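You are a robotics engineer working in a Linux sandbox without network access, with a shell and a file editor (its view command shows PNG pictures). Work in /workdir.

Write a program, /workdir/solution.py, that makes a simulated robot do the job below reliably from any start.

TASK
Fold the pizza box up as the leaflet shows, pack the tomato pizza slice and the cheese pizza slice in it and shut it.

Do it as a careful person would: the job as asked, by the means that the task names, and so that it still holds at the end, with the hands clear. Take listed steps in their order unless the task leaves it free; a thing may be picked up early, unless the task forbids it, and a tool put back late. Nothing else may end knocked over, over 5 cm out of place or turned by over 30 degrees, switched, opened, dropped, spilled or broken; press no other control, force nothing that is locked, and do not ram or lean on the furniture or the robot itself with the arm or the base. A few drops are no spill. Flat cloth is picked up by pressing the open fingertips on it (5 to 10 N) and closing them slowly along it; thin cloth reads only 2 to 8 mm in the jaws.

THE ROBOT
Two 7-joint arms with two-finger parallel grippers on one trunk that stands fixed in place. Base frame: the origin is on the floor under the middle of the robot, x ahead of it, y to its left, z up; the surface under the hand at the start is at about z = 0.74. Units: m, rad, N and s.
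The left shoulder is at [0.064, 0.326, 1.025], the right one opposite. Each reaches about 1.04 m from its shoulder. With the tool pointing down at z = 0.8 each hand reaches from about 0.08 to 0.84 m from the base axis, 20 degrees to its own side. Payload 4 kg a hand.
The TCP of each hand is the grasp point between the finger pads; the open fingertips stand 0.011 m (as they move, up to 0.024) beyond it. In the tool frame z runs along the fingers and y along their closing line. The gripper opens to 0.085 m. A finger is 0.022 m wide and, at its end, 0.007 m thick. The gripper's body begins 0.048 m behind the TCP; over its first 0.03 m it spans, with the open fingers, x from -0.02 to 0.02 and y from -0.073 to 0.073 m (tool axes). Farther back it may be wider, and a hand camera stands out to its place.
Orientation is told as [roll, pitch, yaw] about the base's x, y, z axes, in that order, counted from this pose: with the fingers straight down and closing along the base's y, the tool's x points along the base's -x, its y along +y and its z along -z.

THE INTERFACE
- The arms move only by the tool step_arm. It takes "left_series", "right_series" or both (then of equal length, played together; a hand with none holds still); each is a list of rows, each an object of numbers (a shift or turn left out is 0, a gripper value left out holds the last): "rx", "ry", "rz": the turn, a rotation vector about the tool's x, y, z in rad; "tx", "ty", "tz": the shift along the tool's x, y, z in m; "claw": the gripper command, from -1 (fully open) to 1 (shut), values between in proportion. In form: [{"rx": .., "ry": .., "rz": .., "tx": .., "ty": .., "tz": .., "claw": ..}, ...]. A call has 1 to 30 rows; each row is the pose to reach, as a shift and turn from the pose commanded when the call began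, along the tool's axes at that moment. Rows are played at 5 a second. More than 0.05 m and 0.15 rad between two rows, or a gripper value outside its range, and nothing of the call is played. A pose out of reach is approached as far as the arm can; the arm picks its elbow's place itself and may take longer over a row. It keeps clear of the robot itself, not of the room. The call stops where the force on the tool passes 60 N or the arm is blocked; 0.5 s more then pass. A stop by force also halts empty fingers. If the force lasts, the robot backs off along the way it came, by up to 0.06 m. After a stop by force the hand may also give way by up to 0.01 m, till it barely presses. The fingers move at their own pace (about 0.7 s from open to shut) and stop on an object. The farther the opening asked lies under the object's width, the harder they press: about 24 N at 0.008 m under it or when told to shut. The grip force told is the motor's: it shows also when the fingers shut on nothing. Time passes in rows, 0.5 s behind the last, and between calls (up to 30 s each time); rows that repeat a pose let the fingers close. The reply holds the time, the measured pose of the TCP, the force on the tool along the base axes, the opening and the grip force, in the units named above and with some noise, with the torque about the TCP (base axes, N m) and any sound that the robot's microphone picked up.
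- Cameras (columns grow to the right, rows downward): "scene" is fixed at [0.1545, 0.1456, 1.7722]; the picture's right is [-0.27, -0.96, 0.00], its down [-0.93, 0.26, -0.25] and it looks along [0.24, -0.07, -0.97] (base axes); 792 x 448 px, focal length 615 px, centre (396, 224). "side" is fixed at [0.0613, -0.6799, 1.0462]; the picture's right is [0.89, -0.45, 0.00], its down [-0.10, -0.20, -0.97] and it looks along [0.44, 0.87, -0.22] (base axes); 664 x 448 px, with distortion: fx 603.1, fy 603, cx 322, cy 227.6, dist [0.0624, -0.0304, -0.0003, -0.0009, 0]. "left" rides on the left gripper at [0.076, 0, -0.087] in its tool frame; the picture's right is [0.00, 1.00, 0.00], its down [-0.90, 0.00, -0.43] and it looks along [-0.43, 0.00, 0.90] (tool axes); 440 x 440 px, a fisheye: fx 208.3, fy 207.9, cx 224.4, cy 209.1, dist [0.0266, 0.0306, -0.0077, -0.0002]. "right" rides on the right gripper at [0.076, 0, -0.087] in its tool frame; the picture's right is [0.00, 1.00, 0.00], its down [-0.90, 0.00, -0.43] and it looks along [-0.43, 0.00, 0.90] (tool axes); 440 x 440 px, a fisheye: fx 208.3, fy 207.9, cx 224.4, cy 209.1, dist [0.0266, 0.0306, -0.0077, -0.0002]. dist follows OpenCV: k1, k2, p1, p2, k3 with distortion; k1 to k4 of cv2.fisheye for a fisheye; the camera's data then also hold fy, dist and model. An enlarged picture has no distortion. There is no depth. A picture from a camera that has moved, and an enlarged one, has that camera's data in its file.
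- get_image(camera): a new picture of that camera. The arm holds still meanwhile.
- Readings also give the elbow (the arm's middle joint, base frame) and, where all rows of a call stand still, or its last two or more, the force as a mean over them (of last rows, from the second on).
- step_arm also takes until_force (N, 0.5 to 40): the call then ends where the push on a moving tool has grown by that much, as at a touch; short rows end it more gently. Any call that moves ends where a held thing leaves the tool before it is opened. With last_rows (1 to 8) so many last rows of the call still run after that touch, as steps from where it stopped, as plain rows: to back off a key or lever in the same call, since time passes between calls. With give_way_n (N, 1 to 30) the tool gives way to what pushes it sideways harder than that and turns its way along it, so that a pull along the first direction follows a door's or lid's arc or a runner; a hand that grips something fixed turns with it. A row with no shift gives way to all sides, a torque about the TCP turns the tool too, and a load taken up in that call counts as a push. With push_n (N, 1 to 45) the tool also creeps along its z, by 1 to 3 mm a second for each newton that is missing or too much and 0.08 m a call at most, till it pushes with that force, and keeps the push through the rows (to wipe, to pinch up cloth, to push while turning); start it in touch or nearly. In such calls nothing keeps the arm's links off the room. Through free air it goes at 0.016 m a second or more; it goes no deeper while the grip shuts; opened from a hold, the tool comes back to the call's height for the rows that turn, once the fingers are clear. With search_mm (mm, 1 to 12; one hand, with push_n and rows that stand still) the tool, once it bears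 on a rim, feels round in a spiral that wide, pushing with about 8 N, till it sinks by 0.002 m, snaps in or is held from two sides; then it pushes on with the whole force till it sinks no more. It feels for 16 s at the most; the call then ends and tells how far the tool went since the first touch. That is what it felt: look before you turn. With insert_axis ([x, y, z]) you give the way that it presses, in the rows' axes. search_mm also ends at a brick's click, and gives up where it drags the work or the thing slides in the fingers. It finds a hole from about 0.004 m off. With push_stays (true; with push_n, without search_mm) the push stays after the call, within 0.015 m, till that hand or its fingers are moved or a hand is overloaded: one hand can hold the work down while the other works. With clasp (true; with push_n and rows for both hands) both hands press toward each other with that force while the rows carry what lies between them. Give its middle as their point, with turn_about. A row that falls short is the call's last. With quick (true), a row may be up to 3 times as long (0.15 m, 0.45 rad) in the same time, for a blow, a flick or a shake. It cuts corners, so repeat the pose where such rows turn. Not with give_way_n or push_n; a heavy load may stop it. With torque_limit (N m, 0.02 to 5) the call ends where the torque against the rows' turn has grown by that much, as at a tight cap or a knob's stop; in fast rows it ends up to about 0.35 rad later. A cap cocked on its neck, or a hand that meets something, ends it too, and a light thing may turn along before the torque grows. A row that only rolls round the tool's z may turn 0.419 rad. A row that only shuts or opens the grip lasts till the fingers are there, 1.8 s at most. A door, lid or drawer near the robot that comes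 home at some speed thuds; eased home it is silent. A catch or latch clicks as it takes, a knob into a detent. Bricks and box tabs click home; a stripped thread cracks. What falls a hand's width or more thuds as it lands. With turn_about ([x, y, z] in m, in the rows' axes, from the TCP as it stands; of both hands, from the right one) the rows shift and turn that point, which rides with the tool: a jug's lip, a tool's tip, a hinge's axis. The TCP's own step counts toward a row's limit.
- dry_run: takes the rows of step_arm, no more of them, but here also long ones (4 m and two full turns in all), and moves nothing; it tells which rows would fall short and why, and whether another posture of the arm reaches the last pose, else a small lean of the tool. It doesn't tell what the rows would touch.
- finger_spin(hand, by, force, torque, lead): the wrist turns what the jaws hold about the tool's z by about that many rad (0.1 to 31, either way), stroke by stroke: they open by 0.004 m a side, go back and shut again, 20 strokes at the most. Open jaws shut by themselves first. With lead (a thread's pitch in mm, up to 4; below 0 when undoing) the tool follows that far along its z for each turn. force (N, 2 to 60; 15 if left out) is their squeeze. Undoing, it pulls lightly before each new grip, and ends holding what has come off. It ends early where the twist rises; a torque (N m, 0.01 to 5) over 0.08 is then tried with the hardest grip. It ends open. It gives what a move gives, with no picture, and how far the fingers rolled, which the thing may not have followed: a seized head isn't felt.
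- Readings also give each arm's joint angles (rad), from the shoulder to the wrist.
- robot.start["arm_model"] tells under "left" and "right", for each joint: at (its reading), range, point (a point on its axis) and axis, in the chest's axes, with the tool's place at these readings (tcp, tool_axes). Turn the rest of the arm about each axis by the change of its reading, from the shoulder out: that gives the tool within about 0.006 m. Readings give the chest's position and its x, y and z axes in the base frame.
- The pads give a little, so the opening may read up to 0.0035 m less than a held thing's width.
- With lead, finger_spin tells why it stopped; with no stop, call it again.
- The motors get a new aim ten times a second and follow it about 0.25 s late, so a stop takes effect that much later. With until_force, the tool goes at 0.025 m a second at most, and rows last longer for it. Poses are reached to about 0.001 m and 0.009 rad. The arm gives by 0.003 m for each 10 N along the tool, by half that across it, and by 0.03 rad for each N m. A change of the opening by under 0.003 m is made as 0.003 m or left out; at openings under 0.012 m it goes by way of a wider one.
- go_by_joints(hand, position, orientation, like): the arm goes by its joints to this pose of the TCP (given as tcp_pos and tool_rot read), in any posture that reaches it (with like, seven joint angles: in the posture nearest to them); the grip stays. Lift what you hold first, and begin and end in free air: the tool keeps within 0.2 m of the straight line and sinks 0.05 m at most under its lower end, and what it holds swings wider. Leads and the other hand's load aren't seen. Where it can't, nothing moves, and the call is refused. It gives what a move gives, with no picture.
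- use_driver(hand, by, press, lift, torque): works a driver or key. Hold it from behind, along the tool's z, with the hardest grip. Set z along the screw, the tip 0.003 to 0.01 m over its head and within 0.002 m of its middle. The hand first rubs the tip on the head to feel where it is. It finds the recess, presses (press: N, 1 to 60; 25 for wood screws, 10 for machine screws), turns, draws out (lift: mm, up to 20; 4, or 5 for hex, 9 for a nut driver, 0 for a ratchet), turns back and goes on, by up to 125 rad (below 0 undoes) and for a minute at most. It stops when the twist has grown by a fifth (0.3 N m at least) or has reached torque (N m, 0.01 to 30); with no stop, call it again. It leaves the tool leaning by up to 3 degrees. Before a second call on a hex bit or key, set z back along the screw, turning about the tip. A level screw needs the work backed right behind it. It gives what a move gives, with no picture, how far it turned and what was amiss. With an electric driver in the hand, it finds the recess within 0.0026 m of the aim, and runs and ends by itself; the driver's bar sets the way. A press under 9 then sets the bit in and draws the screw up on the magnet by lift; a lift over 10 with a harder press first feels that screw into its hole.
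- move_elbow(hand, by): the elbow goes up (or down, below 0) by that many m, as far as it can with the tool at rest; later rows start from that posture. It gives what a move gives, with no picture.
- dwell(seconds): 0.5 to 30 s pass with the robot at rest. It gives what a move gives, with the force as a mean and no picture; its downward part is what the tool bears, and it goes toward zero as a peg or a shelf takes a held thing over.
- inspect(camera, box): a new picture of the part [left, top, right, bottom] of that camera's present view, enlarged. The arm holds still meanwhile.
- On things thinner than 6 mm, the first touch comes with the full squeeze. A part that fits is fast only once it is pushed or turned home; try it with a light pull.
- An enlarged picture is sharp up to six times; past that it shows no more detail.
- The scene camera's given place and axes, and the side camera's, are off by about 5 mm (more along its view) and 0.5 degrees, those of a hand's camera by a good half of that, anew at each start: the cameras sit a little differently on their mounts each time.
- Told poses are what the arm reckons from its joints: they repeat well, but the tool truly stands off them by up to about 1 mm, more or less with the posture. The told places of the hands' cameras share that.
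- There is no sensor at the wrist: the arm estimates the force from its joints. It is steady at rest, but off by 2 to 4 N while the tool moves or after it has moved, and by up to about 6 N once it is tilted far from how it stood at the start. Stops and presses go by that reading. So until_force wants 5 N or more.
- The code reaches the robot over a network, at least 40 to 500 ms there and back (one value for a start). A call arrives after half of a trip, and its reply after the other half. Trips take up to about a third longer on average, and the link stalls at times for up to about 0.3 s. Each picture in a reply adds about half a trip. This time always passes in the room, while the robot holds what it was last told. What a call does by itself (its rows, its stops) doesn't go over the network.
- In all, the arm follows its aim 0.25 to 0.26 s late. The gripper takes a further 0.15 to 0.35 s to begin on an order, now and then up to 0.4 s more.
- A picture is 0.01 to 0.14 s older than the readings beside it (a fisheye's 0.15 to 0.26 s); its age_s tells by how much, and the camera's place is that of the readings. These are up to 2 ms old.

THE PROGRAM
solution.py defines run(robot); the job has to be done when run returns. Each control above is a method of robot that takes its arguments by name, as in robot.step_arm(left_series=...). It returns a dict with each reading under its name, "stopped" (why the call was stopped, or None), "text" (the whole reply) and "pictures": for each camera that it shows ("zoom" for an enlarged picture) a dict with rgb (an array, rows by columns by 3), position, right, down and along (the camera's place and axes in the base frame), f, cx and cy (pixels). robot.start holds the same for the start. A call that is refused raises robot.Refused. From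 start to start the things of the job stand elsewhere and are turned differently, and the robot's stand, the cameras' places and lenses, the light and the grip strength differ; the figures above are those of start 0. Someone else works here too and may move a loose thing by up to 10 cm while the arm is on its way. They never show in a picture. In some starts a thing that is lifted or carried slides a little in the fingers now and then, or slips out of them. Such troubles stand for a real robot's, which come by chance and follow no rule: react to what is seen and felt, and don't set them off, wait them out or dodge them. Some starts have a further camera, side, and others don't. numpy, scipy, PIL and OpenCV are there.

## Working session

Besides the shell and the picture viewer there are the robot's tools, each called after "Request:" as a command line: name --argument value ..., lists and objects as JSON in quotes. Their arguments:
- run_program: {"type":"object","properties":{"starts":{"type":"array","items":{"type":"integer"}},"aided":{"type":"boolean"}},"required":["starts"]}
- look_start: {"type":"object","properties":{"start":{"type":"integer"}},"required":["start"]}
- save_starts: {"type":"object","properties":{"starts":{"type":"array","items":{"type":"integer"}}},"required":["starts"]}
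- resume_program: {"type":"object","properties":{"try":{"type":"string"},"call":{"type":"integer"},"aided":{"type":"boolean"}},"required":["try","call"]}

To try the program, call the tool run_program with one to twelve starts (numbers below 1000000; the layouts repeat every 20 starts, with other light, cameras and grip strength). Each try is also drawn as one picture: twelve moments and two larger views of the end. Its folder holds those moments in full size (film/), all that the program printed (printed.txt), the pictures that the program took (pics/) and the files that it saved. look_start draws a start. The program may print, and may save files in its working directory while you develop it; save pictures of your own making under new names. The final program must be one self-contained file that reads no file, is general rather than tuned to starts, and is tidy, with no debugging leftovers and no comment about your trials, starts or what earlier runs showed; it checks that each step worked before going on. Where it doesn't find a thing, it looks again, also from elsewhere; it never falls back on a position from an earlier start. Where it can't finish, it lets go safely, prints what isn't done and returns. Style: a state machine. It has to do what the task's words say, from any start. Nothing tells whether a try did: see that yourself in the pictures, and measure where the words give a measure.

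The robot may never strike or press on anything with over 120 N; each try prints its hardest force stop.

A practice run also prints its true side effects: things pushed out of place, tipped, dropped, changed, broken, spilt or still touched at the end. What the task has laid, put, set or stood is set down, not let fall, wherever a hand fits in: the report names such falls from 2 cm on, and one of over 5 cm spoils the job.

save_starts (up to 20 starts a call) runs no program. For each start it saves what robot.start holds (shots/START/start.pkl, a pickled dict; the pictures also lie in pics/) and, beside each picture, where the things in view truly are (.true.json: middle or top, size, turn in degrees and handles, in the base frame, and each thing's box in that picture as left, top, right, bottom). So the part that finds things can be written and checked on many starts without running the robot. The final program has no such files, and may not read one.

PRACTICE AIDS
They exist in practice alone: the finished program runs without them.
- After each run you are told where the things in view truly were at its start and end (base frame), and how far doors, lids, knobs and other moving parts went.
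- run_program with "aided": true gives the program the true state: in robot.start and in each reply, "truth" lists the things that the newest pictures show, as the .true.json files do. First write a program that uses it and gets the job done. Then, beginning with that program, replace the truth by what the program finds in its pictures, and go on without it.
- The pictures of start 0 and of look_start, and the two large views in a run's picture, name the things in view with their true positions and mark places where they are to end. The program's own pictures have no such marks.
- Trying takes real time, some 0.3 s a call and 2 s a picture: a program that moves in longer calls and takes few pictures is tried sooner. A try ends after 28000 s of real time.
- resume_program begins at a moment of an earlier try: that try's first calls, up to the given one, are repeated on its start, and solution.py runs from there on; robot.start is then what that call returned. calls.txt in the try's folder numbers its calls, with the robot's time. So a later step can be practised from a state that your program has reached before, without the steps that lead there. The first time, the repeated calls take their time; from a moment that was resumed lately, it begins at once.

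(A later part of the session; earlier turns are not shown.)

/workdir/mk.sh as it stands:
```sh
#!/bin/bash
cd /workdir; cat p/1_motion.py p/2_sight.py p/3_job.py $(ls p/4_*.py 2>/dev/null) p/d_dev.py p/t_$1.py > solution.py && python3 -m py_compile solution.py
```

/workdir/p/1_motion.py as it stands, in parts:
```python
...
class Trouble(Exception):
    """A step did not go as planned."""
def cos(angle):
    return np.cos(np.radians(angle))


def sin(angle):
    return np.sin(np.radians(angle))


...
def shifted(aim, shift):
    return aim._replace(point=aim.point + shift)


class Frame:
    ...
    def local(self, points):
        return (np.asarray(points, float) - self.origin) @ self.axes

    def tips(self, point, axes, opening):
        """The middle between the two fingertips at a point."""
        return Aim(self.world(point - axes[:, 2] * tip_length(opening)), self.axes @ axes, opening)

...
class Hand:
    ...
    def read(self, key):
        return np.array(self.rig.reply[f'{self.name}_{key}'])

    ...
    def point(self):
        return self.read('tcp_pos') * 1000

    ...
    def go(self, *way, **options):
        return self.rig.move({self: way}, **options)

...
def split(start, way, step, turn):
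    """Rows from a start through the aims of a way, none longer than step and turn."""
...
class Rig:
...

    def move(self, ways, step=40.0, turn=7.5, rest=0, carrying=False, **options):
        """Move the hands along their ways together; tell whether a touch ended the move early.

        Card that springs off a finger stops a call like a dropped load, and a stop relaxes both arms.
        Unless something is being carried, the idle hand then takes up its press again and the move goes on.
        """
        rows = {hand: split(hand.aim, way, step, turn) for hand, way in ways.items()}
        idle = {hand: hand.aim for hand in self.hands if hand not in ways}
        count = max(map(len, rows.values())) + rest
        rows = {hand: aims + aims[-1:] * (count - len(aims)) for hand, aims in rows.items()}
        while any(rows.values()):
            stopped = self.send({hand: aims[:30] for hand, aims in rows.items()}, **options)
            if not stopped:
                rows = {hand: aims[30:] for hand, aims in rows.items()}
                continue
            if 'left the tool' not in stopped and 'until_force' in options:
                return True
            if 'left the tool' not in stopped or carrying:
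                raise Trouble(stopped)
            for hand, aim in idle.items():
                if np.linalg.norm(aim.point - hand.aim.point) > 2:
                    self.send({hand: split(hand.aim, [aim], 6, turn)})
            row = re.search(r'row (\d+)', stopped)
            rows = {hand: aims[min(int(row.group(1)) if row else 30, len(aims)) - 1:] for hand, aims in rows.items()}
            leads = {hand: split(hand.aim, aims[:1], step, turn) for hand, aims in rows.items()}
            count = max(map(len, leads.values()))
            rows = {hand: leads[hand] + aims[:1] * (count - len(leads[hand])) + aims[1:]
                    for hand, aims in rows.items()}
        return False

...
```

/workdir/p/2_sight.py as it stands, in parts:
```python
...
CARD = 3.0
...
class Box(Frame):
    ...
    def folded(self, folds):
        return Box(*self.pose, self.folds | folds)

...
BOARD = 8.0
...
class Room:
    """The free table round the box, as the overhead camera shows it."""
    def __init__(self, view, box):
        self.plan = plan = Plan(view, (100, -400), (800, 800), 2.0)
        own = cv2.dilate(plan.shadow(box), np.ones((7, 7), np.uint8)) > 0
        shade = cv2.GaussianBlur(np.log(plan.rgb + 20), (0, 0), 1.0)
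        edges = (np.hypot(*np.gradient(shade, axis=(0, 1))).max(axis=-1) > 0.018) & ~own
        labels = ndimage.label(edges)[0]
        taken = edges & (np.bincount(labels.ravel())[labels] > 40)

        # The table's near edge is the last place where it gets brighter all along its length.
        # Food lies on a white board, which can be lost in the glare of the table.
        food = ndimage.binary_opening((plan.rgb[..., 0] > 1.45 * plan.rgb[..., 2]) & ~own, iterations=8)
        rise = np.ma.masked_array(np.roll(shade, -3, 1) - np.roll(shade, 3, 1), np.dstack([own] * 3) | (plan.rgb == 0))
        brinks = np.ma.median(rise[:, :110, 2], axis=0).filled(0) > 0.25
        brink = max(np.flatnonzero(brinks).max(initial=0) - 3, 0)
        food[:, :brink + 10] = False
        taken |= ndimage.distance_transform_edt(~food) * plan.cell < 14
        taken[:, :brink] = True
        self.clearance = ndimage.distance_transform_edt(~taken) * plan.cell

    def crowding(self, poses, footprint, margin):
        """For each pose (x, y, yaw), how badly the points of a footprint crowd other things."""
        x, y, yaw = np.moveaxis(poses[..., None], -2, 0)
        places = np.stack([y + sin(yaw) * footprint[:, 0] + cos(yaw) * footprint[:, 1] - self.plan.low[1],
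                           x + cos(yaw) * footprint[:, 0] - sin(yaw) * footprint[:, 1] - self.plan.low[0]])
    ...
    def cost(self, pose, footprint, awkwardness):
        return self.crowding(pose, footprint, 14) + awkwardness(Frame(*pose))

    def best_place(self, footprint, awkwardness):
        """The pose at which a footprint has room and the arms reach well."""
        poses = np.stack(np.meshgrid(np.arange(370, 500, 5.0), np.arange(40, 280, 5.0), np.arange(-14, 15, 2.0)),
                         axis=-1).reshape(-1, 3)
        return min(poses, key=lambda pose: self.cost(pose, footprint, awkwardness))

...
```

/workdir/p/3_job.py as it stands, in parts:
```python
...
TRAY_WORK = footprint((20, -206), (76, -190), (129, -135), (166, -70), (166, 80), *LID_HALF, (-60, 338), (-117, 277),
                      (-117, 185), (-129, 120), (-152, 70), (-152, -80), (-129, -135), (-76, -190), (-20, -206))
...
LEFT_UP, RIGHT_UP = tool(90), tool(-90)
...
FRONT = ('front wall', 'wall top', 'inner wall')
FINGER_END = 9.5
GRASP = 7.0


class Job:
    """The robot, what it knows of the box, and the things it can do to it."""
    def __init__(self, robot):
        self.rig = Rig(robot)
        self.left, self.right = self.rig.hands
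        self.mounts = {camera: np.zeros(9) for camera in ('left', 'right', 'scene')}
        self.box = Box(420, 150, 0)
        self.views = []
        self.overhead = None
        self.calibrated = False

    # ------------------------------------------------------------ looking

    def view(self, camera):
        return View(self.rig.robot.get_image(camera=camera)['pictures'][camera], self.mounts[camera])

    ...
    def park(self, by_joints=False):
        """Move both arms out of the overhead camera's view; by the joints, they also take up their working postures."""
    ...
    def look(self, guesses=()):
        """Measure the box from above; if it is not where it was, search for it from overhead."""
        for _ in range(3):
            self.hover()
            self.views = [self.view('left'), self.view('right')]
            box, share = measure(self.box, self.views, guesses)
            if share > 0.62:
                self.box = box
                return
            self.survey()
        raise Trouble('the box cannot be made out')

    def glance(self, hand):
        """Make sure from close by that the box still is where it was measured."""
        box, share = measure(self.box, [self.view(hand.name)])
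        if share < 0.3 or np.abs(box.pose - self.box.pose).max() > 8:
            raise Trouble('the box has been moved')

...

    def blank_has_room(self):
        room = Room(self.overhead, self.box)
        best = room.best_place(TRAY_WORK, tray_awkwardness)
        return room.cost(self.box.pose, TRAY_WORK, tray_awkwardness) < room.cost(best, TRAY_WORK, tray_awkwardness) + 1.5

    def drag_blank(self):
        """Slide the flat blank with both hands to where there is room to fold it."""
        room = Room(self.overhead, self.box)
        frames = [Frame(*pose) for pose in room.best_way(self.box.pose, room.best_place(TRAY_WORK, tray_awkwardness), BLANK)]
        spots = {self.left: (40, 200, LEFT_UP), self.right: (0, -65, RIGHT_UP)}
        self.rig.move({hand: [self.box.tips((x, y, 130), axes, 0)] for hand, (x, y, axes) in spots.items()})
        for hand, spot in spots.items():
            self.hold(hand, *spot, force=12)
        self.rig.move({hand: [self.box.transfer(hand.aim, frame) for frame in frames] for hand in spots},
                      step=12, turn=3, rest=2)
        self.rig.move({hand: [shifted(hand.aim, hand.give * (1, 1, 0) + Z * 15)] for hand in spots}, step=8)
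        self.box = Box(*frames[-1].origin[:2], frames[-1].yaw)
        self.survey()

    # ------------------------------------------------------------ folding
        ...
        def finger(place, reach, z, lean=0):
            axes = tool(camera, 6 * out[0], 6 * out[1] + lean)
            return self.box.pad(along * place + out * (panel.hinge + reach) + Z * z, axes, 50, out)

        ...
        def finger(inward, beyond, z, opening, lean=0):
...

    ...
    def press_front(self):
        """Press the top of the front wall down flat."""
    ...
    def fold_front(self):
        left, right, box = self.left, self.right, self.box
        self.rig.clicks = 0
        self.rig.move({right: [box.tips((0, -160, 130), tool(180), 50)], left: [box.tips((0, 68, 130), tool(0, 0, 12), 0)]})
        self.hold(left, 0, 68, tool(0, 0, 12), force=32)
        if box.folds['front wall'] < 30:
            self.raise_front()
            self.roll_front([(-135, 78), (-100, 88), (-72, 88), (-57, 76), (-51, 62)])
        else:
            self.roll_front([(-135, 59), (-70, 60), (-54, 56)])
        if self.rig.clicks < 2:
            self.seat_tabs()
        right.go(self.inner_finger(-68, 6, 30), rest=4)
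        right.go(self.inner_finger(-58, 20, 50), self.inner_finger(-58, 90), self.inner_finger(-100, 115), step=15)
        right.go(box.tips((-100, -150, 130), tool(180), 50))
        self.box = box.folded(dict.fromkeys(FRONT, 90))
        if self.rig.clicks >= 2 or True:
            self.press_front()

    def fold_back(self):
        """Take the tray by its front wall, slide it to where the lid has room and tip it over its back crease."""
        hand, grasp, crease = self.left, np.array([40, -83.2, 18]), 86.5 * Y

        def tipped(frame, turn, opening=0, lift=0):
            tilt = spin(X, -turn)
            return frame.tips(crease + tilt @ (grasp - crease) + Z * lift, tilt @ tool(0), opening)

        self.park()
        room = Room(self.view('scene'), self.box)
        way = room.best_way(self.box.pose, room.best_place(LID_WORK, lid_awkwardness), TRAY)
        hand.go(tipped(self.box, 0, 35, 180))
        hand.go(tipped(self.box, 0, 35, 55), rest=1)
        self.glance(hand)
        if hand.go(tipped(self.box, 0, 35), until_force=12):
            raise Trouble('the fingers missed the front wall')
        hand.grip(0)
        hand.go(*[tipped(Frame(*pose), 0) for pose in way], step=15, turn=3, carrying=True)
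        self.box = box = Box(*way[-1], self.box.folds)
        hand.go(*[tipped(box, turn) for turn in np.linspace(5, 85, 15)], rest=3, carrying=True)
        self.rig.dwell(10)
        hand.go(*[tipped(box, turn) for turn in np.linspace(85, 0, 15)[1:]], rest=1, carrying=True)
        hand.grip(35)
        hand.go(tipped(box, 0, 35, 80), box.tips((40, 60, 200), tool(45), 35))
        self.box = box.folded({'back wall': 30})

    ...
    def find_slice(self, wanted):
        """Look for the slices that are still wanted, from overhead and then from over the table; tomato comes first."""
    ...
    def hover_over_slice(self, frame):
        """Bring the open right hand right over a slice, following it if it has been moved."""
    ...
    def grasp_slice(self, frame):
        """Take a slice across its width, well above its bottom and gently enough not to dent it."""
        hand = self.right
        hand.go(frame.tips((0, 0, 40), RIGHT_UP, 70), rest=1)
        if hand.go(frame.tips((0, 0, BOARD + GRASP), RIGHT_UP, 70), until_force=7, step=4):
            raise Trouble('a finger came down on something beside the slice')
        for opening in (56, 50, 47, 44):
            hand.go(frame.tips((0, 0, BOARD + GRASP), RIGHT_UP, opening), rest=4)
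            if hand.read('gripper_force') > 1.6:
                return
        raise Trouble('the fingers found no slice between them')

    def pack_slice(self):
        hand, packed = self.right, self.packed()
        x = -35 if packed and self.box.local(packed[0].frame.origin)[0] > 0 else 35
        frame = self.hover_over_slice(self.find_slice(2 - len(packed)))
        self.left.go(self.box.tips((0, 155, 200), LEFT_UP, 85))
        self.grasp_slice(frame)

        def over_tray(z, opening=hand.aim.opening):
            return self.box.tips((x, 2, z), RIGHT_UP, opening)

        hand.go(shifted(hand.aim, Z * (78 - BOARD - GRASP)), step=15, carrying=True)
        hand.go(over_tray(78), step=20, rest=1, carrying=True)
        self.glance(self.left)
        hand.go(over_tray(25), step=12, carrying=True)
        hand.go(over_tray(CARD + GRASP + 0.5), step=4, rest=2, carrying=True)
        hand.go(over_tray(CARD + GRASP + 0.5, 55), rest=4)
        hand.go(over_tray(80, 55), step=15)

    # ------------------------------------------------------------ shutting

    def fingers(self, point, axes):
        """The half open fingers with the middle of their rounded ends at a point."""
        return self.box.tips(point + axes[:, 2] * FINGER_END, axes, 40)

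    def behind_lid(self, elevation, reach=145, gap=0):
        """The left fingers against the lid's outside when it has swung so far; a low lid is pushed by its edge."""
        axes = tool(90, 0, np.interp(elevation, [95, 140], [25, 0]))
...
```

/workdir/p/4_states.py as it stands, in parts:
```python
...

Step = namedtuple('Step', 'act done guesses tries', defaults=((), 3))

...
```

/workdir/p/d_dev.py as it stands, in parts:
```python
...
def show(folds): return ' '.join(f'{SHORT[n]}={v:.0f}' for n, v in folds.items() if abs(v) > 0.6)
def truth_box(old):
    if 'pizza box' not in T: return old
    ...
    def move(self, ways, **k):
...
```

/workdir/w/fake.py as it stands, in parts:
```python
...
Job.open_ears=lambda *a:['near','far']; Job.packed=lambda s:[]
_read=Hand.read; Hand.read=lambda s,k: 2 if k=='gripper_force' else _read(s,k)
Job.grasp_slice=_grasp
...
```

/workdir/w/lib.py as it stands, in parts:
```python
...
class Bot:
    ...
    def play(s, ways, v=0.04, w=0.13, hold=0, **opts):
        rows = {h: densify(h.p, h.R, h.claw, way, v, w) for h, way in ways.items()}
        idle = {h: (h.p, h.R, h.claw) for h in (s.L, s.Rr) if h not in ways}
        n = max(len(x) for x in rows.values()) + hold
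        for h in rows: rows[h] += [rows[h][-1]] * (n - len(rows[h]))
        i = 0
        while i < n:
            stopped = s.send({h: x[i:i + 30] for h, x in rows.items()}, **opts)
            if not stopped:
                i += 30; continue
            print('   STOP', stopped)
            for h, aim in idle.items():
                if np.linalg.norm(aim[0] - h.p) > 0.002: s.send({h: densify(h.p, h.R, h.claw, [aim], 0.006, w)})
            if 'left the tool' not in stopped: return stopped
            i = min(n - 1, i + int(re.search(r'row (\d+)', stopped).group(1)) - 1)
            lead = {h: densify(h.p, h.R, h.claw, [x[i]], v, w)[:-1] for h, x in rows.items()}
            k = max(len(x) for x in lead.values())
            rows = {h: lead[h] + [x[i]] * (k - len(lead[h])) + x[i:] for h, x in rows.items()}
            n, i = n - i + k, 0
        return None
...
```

```bash
cd /workdir && grep -h "grasp" runs/042*/printed.txt runs/03*/printed.txt | head -20; python3 - <<'E'
import re
def sub(f,a,b,n=1):
    s=open(f).read(); assert s.count(a)>=1,(f,a); 
    if n: assert s.count(a)==n,(f,a,s.count(a))
    open(f,'w').write(s.replace(a,b))
m='p/1_motion.py'; j='p/3_job.py'; st='p/4_states.py'; si='p/2_sight.py'
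sub(m,"rest=0, carrying=False, **options):","rest=0, held=lambda: True, **options):")
sub(m,"""        Card that springs off a finger stops a call like a dropped load, and a stop relaxes both arms.
        Unless something is being carried, the idle hand then takes up its press again and the move goes on.
""","""        Card that springs off a finger stops a call like a dropped load, and a stop relaxes both arms.
        As long as `held` says that no load is lost, the idle hand takes up its press again and the move goes on.
""")
sub(m,"""            if not stopped:
                rows = {hand: aims[30:]""","""            if not held():
                raise Trouble('the load has slipped out of the fingers')
            if not stopped:
                rows = {hand: aims[30:]""")
sub(m,"if 'left the tool' not in stopped or carrying:","if 'left the tool' not in stopped:")
sub(si,"""        # The table's near edge is the last place where it gets brighter all along its length.
        # Food lies on a white board, which can be lost in the glare of the table.
        food = ndimage.binary_opening((plan.rgb[..., 0] > 1.45 * plan.rgb[..., 2]) & ~own, iterations=8)
        rise =""","""        # The table's near edge is the last place where it gets brighter all along its length.
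        rise =""")
sub(si,"""        food[:, :brink + 10] = False
        taken |= ndimage.distance_transform_edt(~food) * plan.cell < 14
        taken[:, :brink] = True
""","""        taken[:, :brink] = True

        # Food lies on a white board, which can be lost in the glare of the table.
        food = ndimage.binary_opening((plan.rgb[..., 0] > 1.45 * plan.rgb[..., 2]) & ~own, iterations=8)
        food[:, :brink + 10] = False
        taken |= ndimage.distance_transform_edt(~food) * plan.cell < 14
""")
sub(j,"""        self.calibrated = False

""","""        self.calibrated = False
        self.drags = 0

""")
sub(j,"""                self.box = box
                return
""","""                self.box = box.folded(dict.fromkeys(FRONT, 90)) if box.folds['front wall'] > 80 else box
                return
""")
sub(j,"""    def blank_has_room(self):
        room = Room(self.overhead, self.box)
        best = room.best_place(TRAY_WORK, tray_awkwardness)
        return room.cost(self.box.pose, TRAY_WORK, tray_awkwardness) < room.cost(best, TRAY_WORK, tray_awkwardness) + 1.5
""","""    def blank_has_room(self):
        \"\"\"Whether the blank lies nearly as well as it can; less is asked each time that it has been slid.\"\"\"
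        room = Room(self.overhead, self.box)
        now, best = (room.cost(pose, TRAY_WORK, tray_awkwardness)
                     for pose in (self.box.pose, room.best_place(TRAY_WORK, tray_awkwardness)))
        return now < best + 1.5 * 2 ** max(self.drags - 1, 0)
""")
sub(j,"""                      step=12, turn=3, rest=2)
        self.rig.move({hand: [shifted(hand.aim, hand.give * (1, 1, 0) + Z * 15)] for hand in spots}, step=8)
""","""                      step=12, turn=3, rest=2)
        self.rig.move({hand: [shifted(hand.aim, hand.give * (-1, -1, 0))] for hand in spots}, rest=2)
        self.rig.move({hand: [shifted(hand.aim, hand.give * (1, 1, 0) + Z * 15)] for hand in spots}, step=8)
        self.drags += 1
""")
sub(j,"        self.rig.clicks = 0\n","")
sub(j,"""        self.box = box.folded(dict.fromkeys(FRONT, 90))
        if self.rig.clicks >= 2 or True:
            self.press_front()
""","""        self.press_front()
        self.box = box.folded(dict.fromkeys(FRONT, 90))
""")
sub(j,"""        self.park()
        room = Room(self.view('scene'), self.box)
""","""        def held():
            return hand.opening > 5

        self.park()
        room = Room(self.view('scene'), self.box)
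""")
sub(j,"step=15, turn=3, carrying=True)","step=15, turn=3, held=held)")
sub(j,"rest=3, carrying=True)","rest=3, held=held)")
sub(j,"[1:]], rest=1, carrying=True)","[1:]], rest=1, held=held)")
sub(j,"""        for opening in (56, 50, 47, 44):""","""        for opening in (56, 50, 47, 44, 41):""")
sub(j,"hand.read('gripper_force') > 1.6","hand.read('gripper_force') > 2.2")
s=open(j).read(); a=s.index("    def pack_slice(self):"); b=s.index("    # ------------------------------------------------------------ shutting")
s=s[:a]+'''    def holds_slice(self):
        return self.right.read('gripper_force') > 0.8

    def carry_slice(self, frame, x=0, y=0):
        """Lift the slice just clear of the tray's walls and take it over a place."""
        hand = self.right
        over = frame.tips((x, y, CARRY), RIGHT_UP, hand.aim.opening)
        hand.go(shifted(hand.aim, Z * (over.point[2] - hand.aim.point[2])), step=15, held=self.holds_slice)
        hand.go(over, step=20, rest=1, held=self.holds_slice)

    def set_slice_down(self, ground):
        """Lower the slice on to a ground at that height and let go of it."""
        hand = self.right
        down = shifted(hand.aim, Z * (ground + GRASP + 0.5 - CARRY))
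        hand.go(shifted(down, Z * 15), step=12, held=self.holds_slice)
        hand.go(down, step=4, rest=2)
        hand.go(down._replace(opening=55), rest=4)
        hand.go(shifted(hand.aim, Z * 70), step=15)

    def pack_slice(self):
        packed = self.packed()
        x = -35 if packed and self.box.local(packed[0].frame.origin)[0] > 0 else 35
        frame = self.hover_over_slice(self.find_slice(2 - len(packed)))
        self.left.go(self.box.tips((0, 155, 200), LEFT_UP, 85))
        self.grasp_slice(frame)
        self.carry_slice(self.box, x, 2)
        try:
            self.glance(self.left)
        except Trouble:
            self.carry_slice(frame)
            self.set_slice_down(BOARD)
            raise
        self.set_slice_down(CARD)

'''+s[b:]
open(j,'w').write(s)
sub(j,"GRASP = 7.0\n","GRASP = 7.0\nCARRY = 72.0\n")
sub(st,"defaults=((), 3))","defaults=((), 4))")
E
cat >> p/d_dev.py <<'E'
_lift = Job.lift_edge
def lift_edge(self, hand, finger, width, out, angle, *onward):
    for _ in range(3):
        g = lambda: f'{(hand.give @ self.box.axes)} F{(hand.read("wrist_force") @ self.box.axes).round()}'
        hand.go(finger(width + 6, 8)); s = g()
        hand.go(finger(width + 5, -1.8), finger(width - 14.5, -1.8), step=4); s += ' wedge ' + g()
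        arc = [finger((width - 13.5) * cos(turn), (width - 3) * sin(turn) - 2) for turn in range(4, angle + 1, 4)]
        hand.go(*arc[:9], *onward, rest=2); s += ' 36: ' + g()
        pushed_back = hand.give @ self.box.axes @ out
        if arc[9:]: hand.go(*arc[9:], rest=2); s += ' 48: ' + g()
        hand.go(finger(width + 6, width * sin(angle) + 2))
        self.view('scene'); t = truth_box(self.box)
        print('   lift', hand.name, s, 'box', self.box.local(t.origin)[:2], show({n: v for n, v in t.folds.items() if abs(v - self.box.folds[n]) > 2.5 and 'ear' not in n.split()}))
        if pushed_back > 3: return
    raise Trouble('the edge of a panel did not come off the table')
Job.lift_edge = lift_edge
_drag = Job.drag_blank
def drag(self):
    room = Room(self.overhead, self.box); a = self.box.pose; b = room.best_place(TRAY_WORK, tray_awkwardness); _drag(self)
    print('   drag asked', b - a, 'got', self.box.pose - a)
Job.drag_blank = drag
E
./mk.sh a && cd w && timeout 550 python3 fake.py [1]
```

```text
   grasp 47.6 1.8
   grasp 44.0 3.3
   grasp 46.4 3.0
   grasp 46.4 2.3
   drag asked [15.1822 12.1055  0.1646] got [15.1822 12.1055  0.1646]
   lift left [0. 0. 0.] F[0. 0. 0.] wedge [0. 0. 0.] F[0. 0. 0.] 36: [0. 0. 0.] F[0. 0. 0.] 48: [0. 0. 0.] F[0. 0. 0.] box [0. 0.] 
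   lift left [0. 0. 0.] F[0. 0. 0.] wedge [0. 0. 0.] F[0. 0. 0.] 36: [0. 0. 0.] F[0. 0. 0.] 48: [0. 0. 0.] F[0. 0. 0.] box [0. 0.] 
   lift left [0. 0. 0.] F[0. 0. 0.] wedge [0. 0. 0.] F[0. 0. 0.] 36: [0. 0. 0.] F[0. 0. 0.] 48: [0. 0. 0.] F[0. 0. 0.] box [0. 0.] 
   lift right [0. 0. 0.] F[0. 0. 0.] wedge [0. 0. 0.] F[0. 0. 0.] 36: [0. 0. 0.] F[0. 0. 0.] 48: [0. 0. 0.] F[0. 0. 0.] box [0. 0.] 
   lift right [0. 0. 0.] F[0. 0. 0.] wedge [0. 0. 0.] F[0. 0. 0.] 36: [0. 0. 0.] F[0. 0. 0.] 48: [0. 0. 0.] F[0. 0. 0.] box [0. 0.] 
   lift right [0. 0. 0.] F[0. 0. 0.] wedge [0. 0. 0.] F[0. 0. 0.] 36: [0. 0. 0.] F[0. 0. 0.] 48: [0. 0. 0.] F[0. 0. 0.] box [0. 0.] 
   lift right [0. 0. 0.] F[0. 0. 0.] wedge [0. 0. 0.] F[0. 0. 0.] 36: [0. 0. 0.] F[0. 0. 0.] box [0. 0.] 
   lift right [0. 0. 0.] F[0. 0. 0.] wedge [0. 0. 0.] F[0. 0. 0.] 36: [0. 0. 0.] F[0. 0. 0.] box [0. 0.] 
   lift right [0. 0. 0.] F[0. 0. 0.] wedge [0. 0. 0.] F[0. 0. 0.] 36: [0. 0. 0.] F[0. 0. 0.] box [0. 0.] 
   lift left [0. 0. 0.] F[0. 0. 0.] wedge [0. 0. 0.] F[0. 0. 0.] 36: [0. 0. 0.] F[0. 0. 0.] 48: [0. 0. 0.] F[0. 0. 0.] box [0. 0.] 
   lift left [0. 0. 0.] F[0. 0. 0.] wedge [0. 0. 0.] F[0. 0. 0.] 36: [0. 0. 0.] F[0. 0. 0.] 48: [0. 0. 0.] F[0. 0. 0.] box [0. 0.] 
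   lift left [0. 0. 0.] F[0. 0. 0.] wedge [0. 0. 0.] F[0. 0. 0.] 36: [0. 0. 0.] F[0. 0. 0.] 48: [0. 0. 0.] F[0. 0. 0.] box [0. 0.] 
   lift right [0. 0. 0.] F[0. 0. 0.] wedge [0. 0. 0.] F[0. 0. 0.] 36: [0. 0. 0.] F[0. 0. 0.] 48: [0. 0. 0.] F[0. 0. 0.] box [0. 0.] 
   lift right [0. 0. 0.] F[0. 0. 0.] wedge [0. 0. 0.] F[0. 0. 0.] 36: [0. 0. 0.] F[0. 0. 0.] 48: [0. 0. 0.] F[0. 0. 0.] box [0. 0.] 
   lift right [0. 0. 0.] F[0. 0. 0.] wedge [0. 0. 0.] F[0. 0. 0.] 36: [0. 0. 0.] F[0. 0. 0.] 48: [0. 0. 0.] F[0. 0. 0.] box [0. 0.] 
   lift left [0. 0. 0.] F[0. 0. 0.] wedge [0. 0. 0.] F[0. 0. 0.] 36: [0. 0. 0.] F[0. 0. 0.] 48: [0. 0. 0.] F[0. 0. 0.] box [0. 0.] 
   lift left [0. 0. 0.] F[0. 0. 0.] wedge [0. 0. 0.] F[0. 0. 0.] 36: [0. 0. 0.] F[0. 0. 0.] 48: [0. 0. 0.] F[0. 0. 0.] box [0. 0.] 
   lift left [0. 0. 0.] F[0. 0. 0.] wedge [0. 0. 0.] F[0. 0. 0.] 36: [0. 0. 0.] F[0. 0. 0.] 48: [0. 0. 0.] F[0. 0. 0.] box [0. 0.] Traceback (most recent call last):
  File "/workdir/w/fake.py", line 46, in <module>
    st(k,job.pack_slice)
    ~~^^^^^^^^^^^^^^^^^^
  File "/workdir/w/fake.py", line 37, in st
    def st(tag,f,*a): TAG[0]=tag; f(*a); job.hover()
                                  ~^^^^
  File "<string>", line 1032, in pack_slice
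  File "<string>", line 1006, in grasp_slice
Trouble: the fingers found no slice between them
```

```bash
cd /workdir && sed -i "s/2 if k=='gripper_force'/3 if k=='gripper_force'/" w/fake.py && cd w && timeout 550 python3 fake.py [1] | grep -v "lift\|drag a"
```

```text
1 survey (94, [-18.0, 100.0, 211.0], [37.0, -136.0, 211.0])
1 drag (124, [0.0, 100.0, 211.0], [0.0, -100.0, 211.0])
1 far side (24, [82.0, -50.0, 55.0], [-40.0, -50.0, 7.0])
1 near side (24, [40.0, 50.0, 7.0], [-82.0, 50.0, 55.0])
1 front ears (41, [0.0, 59.0, 7.0], [-68.0, -58.0, 39.0])
1 back ears (41, [-68.0, 58.0, 39.0], [0.0, -59.0, 7.0])
1 front (24, [0.0, -82.0, 77.0], [-100.0, -150.0, 151.0])
1 back (124, [0.0, 100.0, 244.0], [0.0, -100.0, 244.0])
1 far wing (10, [26.0, 264.0, 31.0], [-50.0, 199.0, 6.0])
1 near wing (7, [32.0, 242.0, 6.0], [-72.0, 208.0, 49.0])
1 flap (21, [0.0, 266.0, 52.0], [0.0, 164.0, 6.0])
1 tomato (77, [0.0, 155.0, 211.0], [35.0, 2.0, 57.0])
1 cheese (77, [0.0, 155.0, 211.0], [35.0, 2.0, 57.0])
1 shut (66, [0.0, 40.0, 84.0], [0.0, -88.0, 76.0])
```

Request:
run_program --starts '[20,24,26,27,28,29,30,31]' --aided true

```text
start 20: the program ran to its end; ended at 904 s after 407 calls; force stops 0; side effects: none; picture: runs/045_start20/film.png
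truly, at the start (base frame, m): pizza box middle [0.419, 0.177, 0.741], turned -14.0 degrees; tomato pizza slice middle [0.361, -0.112, 0.757], turned -110.0 degrees; pizza box inside top [0.419, 0.179, 0.743], turned -14.0 degrees; cheese pizza slice middle [0.331, -0.195, 0.757], turned -110.0 degrees; pizza box right back ear middle [0.547, 0.259, 0.741], turned to 0.0 degrees (shut 90.0, open 0.0); pizza box right side middle [0.522, 0.152, 0.741], turned to 0.0 degrees (shut 90.0, open 0.0); pizza box back wall middle [0.445, 0.285, 0.741], turned to -0.0 degrees (shut 90.0, open 0.0); clear pane middle [0.423, -0.3, 0.794], turned 0.0 degrees; pizza box right lid wing middle [0.564, 0.368, 0.741], turned to 0.0 degrees (shut 90.0, open 0.0); pizza box lid middle [0.47, 0.387, 0.741], turned to -0.0 degrees (shut 90.0, open 0.0); leaflet middle [0.661, 0.019, 0.873], turned -98.0 degrees; pizza box left back ear middle [0.343, 0.309, 0.741], turned to 0.0 degrees (shut 90.0, open 0.0); pizza box left side middle [0.316, 0.202, 0.741], turned to 0.0 degrees (shut 90.0, open 0.0); pizza box right front ear middle [0.495, 0.043, 0.741], turned to -0.0 degrees (shut 90.0, open 0.0); pizza box front wall middle [0.393, 0.069, 0.741], turned to -0.0 degrees (shut 90.0, open 0.0); pizza board middle [0.346, -0.154, 0.744], turned 160.0 degrees
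truly, at the end (base frame, m): pizza box middle [0.429, 0.102, 0.741], turned -4.0 degrees; tomato pizza slice middle [0.464, 0.101, 0.752], turned -4.0 degrees; pizza box inside top [0.429, 0.104, 0.743], turned -4.0 degrees; cheese pizza slice middle [0.395, 0.105, 0.752], turned -4.0 degrees; clear pane middle [0.423, -0.3, 0.794], turned 0.0 degrees; yellow sign middle [0.423, -0.36, 0.765], turned 0.0 degrees; chopstick case middle [0.333, 0.625, 0.749], turned -90.0 degrees; pane holder middle [0.423, -0.33, 0.752], turned 0.0 degrees; post cap middle [0.293, -0.445, 0.748], turned -90.0 degrees; guard base middle [0.438, -0.545, 0.756], turned -90.0 degrees; post cap middle [0.293, -0.52, 0.748], turned -90.0 degrees; lunch box lid middle [0.473, 0.652, 0.757], turned -90.0 degrees; pizza board middle [0.346, -0.154, 0.744], turned 160.0 degrees; grooved post middle [0.398, -0.75, 0.834], turned -90.0 degrees; grooved post middle [0.488, -0.75, 0.834], turned -90.0 degrees
truly, parts that move: pizza box right back ear turns from 90 (shut) to 0 (open) degrees: 0 at the start, -27.9 to 147.8 on the way, 89.8 at the end; pizza box right side turns from 90 (shut) to 0 (open) degrees: 0 at the start, 0 to 146.6 on the way, 89.2 at the end; pizza box back wall turns from 90 (shut) to 0 (open) degrees: -0 at the start, -1.7 to 90.5 on the way, 90.3 at the end; pizza box right lid wing turns from 90 (shut) to 0 (open) degrees: 0 at the start, 0 to 163.4 on the way, 97.7 at the end; pizza box lid turns from 90 (shut) to 0 (open) degrees: -0 at the start, -1.5 to 90.5 on the way, 90.5 at the end; pizza box left back ear turns from 90 (shut) to 0 (open) degrees: 0 at the start, -27.9 to 147.3 on the way, 89.8 at the end; pizza box left side turns from 90 (shut) to 0 (open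) degrees: 0 at the start, 0 to 146.6 on the way, 89.2 at the end; pizza box right front ear turns from 90 (shut) to 0 (open) degrees: -0 at the start, -27.9 to 146.6 on the way, 89.6 at the end
S=90 nFE=90 nBE=87 nW=98 | off top=3 clicks 2
   loose [(array([ 360.5, -112.5]), -110, 0.93), (array([ 330.5, -196.5]), -110, 0.91)] [('t', [0.361, -0.112, 0.757], -110.0, 0), ('c', [0.331, -0.195, 0.757], -110.0, 0)]
   loose [(array([ 362.5, -112. ]), -110, 0.95), (array([ 332.5, -194.5]), -110, 0.87)] [('t', [0.361, -0.112, 0.757], -110.0, 0), ('c', [0.331, -0.195, 0.757], -110.0, 0)]
   loose [(array([ 363. , -111.5]), -110, 0.93), (array([ 331.5, -194. ]), -110, 0.72)] [('t', [0.361, -0.112, 0.757], -110.0, 0), ('c', [0.331, -0.195, 0.757], -110.0, 0)]
   STOP PACK stopped in row 5 (right hand): the held thing left the tool; the commanded pose is now the measured one
   grasp 44.699999999999996 2.5
   glance 0.80 [-0.4 -1.8 -0.1] true-est [-1.  -0.7 -0.3]
[779s] PACK 0.72 at [429.  106.8  -3.7] err [1.  0.8 0.3] | true fw=89 top=87 in=92 bw=30 lid=-1 flap=64 fS=89 fFE=90 fBE=87 fW=98 nS=90 nFE=90 nBE=87 nW=98 | off top=3 clicks 2
   packed [(array([34.3,  3.7]), -2, 0.46)] [('t', array([35.1,  0.5, 12. ]), -4.0, 0), ('c', array([ -78.5, -307.4,   17. ]), -110.0, 0)]
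   loose [(array([ 330.5, -196.5]), -110, 0.91)] [('t', [0.464, 0.105, 0.752], -4.0, 0), ('c', [0.331, -0.195, 0.757], -110.0, 0)]
   loose [(array([ 332.5, -194.5]), -110, 0.94)] [('t', [0.464, 0.105, 0.752], -4.0, 0), ('c', [0.331, -0.195, 0.757], -110.0, 0)]
   loose [(array([ 334.5, -195.5]), -110, 0.93)] [('t', [0.464, 0.105, 0.752], -4.0, 0), ('c', [0.331, -0.195, 0.757], -110.0, 0)]
   STOP PACK stopped in row 5 (right hand): the held thing left the tool; the commanded pose is now the measured one
   grasp 44.699999999999996 3.2
   glance 0.82 [-0.1 -2.   0. ] true-est [-1.  -0.8 -0.3]
[827s] PACK 0.72 at [429.1 106.9  -3.6] err [1.1 0.9 0.4] | true fw=89 top=87 in=92 bw=30 lid=-1 flap=64 fS=90 fFE=90 fBE=87 fW=98 nS=90 nFE=90 nBE=87 nW=98 | off top=3 clicks 2
   packed [(array([-34.8,   3.8]), -5, 0.73), (array([34.3,  3.7]), -5, 0.55)] [('t', array([35. ,  0.4, 12. ]), -4.0, 0), ('c', array([-35.1,  -0.1,  12. ]), -4.0, 0)]
   glance 0.77 [-1.1  0.8 -0. ] true-est [-1.1 -0.9 -0.4]
   press right depth 5.0 F [-1.  -4.6 20.2] give [0.2 0.8 8.7]
   STOP SHUT stopped in row 3 (right hand): the held thing left the tool; the commanded pose is now the measured one
[887s] SHUT 0.99 at [429.  102.3  -3.6] err [0.  0.3 0.4] | true fw=89 top=87 in=92 bw=90 lid=90 flap=90 fS=90 fFE=90 fBE=90 fW=98 nS=91 nFE=90 nBE=90 nW=98 | off top=3 fW=-8 nW=-8 clicks 2
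The box is folded, packed and shut.

start 24: the program ran to its end; ended at 812 s after 378 calls; force stops 0; side effects: none; picture: runs/045_start24/film.png
truly, at the start (base frame, m): pizza box middle [0.462, 0.139, 0.741], turned 27.0 degrees; tomato pizza slice middle [0.452, -0.198, 0.757], turned 72.0 degrees; pizza box inside top [0.461, 0.14, 0.743], turned 27.0 degrees; cheese pizza slice middle [0.478, -0.114, 0.757], turned 72.0 degrees; clear pane middle [0.473, -0.3, 0.794], turned 0.0 degrees; pizza box right back ear middle [0.506, 0.284, 0.741], turned to 0.0 degrees (shut 90.0, open 0.0); pizza board middle [0.465, -0.156, 0.744], turned -18.0 degrees; pizza box back wall middle [0.412, 0.237, 0.741], turned to -0.0 degrees (shut 90.0, open 0.0); pizza box right side middle [0.556, 0.186, 0.741], turned to 0.0 degrees (shut 90.0, open 0.0); pane holder middle [0.473, -0.33, 0.752], turned 0.0 degrees; yellow sign middle [0.473, -0.36, 0.765], turned 0.0 degrees; pizza box right lid wing middle [0.448, 0.377, 0.741], turned to 0.0 degrees (shut 90.0, open 0.0); pizza box lid middle [0.364, 0.331, 0.741], turned to -0.0 degrees (shut 90.0, open 0.0); pizza box left back ear middle [0.318, 0.189, 0.741], turned to 0.0 degrees (shut 90.0, open 0.0); pizza box left side middle [0.368, 0.091, 0.741], turned to 0.0 degrees (shut 90.0, open 0.0); pizza box right front ear middle [0.607, 0.086, 0.741], turned to -0.0 degrees (shut 90.0, open 0.0)
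truly, at the end (base frame, m): pizza box middle [0.414, 0.112, 0.741], turned 0.0 degrees; tomato pizza slice middle [0.449, 0.112, 0.752], turned 180.0 degrees; pizza box inside top [0.414, 0.114, 0.743], turned 0.0 degrees; cheese pizza slice middle [0.379, 0.112, 0.752], turned 179.0 degrees; clear pane middle [0.473, -0.3, 0.794], turned 0.0 degrees; yellow sign middle [0.473, -0.36, 0.765], turned 0.0 degrees; post cap middle [0.343, -0.445, 0.748], turned -90.0 degrees; chopstick case middle [0.383, 0.625, 0.749], turned -90.0 degrees; pane holder middle [0.473, -0.33, 0.752], turned 0.0 degrees; post cap middle [0.343, -0.52, 0.748], turned -90.0 degrees; guard base middle [0.488, -0.545, 0.756], turned -90.0 degrees; lunch box lid middle [0.523, 0.652, 0.757], turned -90.0 degrees; pizza board middle [0.465, -0.156, 0.744], turned -18.0 degrees; grooved post middle [0.448, -0.75, 0.834], turned -90.0 degrees; grooved post middle [0.538, -0.75, 0.834], turned -90.0 degrees
truly, parts that move: pizza box right back ear turns from 90 (shut) to 0 (open) degrees: 0 at the start, -53.1 to 147.8 on the way, 89.4 at the end; pizza box back wall turns from 90 (shut) to 0 (open) degrees: -0 at the start, -1.6 to 90.5 on the way, 87.5 at the end; pizza box right side turns from 90 (shut) to 0 (open) degrees: 0 at the start, 0 to 153.1 on the way, 89.8 at the end; pizza box right lid wing turns from 90 (shut) to 0 (open) degrees: 0 at the start, 0 to 162.8 on the way, 97.4 at the end; pizza box lid turns from 90 (shut) to 0 (open) degrees: -0 at the start, -1.4 to 93.5 on the way, 93.5 at the end; pizza box left back ear turns from 90 (shut) to 0 (open) degrees: 0 at the start, -35.3 to 147.6 on the way, 89.4 at the end; pizza box left side turns from 90 (shut) to 0 (open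) degrees: 0 at the start, 0 to 148.4 on the way, 89.7 at the end; pizza box right front ear turns from 90 (shut) to 0 (open) degrees: -0 at the start, -53.2 to 144.4 on the way, 89.6 at the end
91 fFE=90 fBE=87 fW=98 nS=90 nFE=90 nBE=87 nW=101 | off  clicks 2
   loose [(array([ 477.5, -115.5]), -107, 0.91), (array([ 450.5, -199.5]), -107, 0.9)] [('t', [0.452, -0.198, 0.757], 72.0, 0), ('c', [0.478, -0.114, 0.757], 72.0, 0)]
   loose [(array([ 452.5, -197.5]), -107, 0.93), (array([ 478. , -113.5]), -107, 0.85)] [('t', [0.452, -0.198, 0.757], 72.0, 0), ('c', [0.478, -0.114, 0.757], 72.0, 0)]
   loose [(array([ 454.5, -198.5]), -107, 0.92), (array([ 478.5, -113. ]), -107, 0.7)] [('t', [0.452, -0.198, 0.757], 72.0, 0), ('c', [0.478, -0.114, 0.757], 72.0, 0)]
   STOP PACK stopped in row 5 (right hand): the held thing left the tool; the commanded pose is now the measured one
   STOP PACK stopped in row 1 (right hand): the held thing left the tool; the commanded pose is now the measured one
   grasp 44.699999999999996 3.8
   STOP PACK stopped in row 17 (right hand): the held thing left the tool; the commanded pose is now the measured one
   glance 0.85 [-0.7 -2.  -0.1] true-est [-0.  -0.8  0.1]
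[697s] PACK 0.73 at [412.8 117.7  -0.1] err [-0.2  0.7 -0.1] | true fw=89 top=92 in=87 bw=30 lid=-1 flap=64 fS=91 fFE=90 fBE=87 fW=98 nS=90 nFE=90 nBE=87 nW=101 | off  clicks 2
   packed [(array([34.5,  3. ]), -2, 0.45)] [('t', array([35.2, -0.7, 12. ]), 180.0, 0), ('c', array([  65.4, -231.6,   17. ]), 72.0, 0)]
   loose [(array([ 477.5, -115.5]), -107, 0.91)] [('t', [0.448, 0.117, 0.752], 180.0, 0), ('c', [0.478, -0.114, 0.757], 72.0, 0)]
   loose [(array([ 478. , -113.5]), -107, 0.92)] [('t', [0.448, 0.117, 0.752], 180.0, 0), ('c', [0.478, -0.114, 0.757], 72.0, 0)]
   loose [(array([ 480. , -114.5]), -107, 0.92)] [('t', [0.448, 0.117, 0.752], 180.0, 0), ('c', [0.478, -0.114, 0.757], 72.0, 0)]
   grasp 45.3 3.4
   glance 0.79 [-0.  -1.5  0. ] true-est [ 0.2 -0.7  0.1]
[739s] PACK 0.73 at [412.7 118.   -0.2] err [-0.3  1.  -0.2] | true fw=89 top=92 in=87 bw=30 lid=-1 flap=64 fS=91 fFE=90 fBE=87 fW=98 nS=90 nFE=90 nBE=87 nW=101 | off  clicks 2
   packed [(array([-36. ,   2.9]), 1, 0.72), (array([33. ,  3.1]), 1, 0.51)] [('t', array([35.3, -0.9, 12. ]), 180.0, 0), ('c', array([-34.7,  -1.1,  12. ]), 180.0, 0)]
   glance 0.50 [-0.1  0.7  0.1] true-est [ 0.3 -1.   0.2]
   press right depth 5.0 F [ 1.6 -2.7 15.4] give [0.  0.5 8.8]
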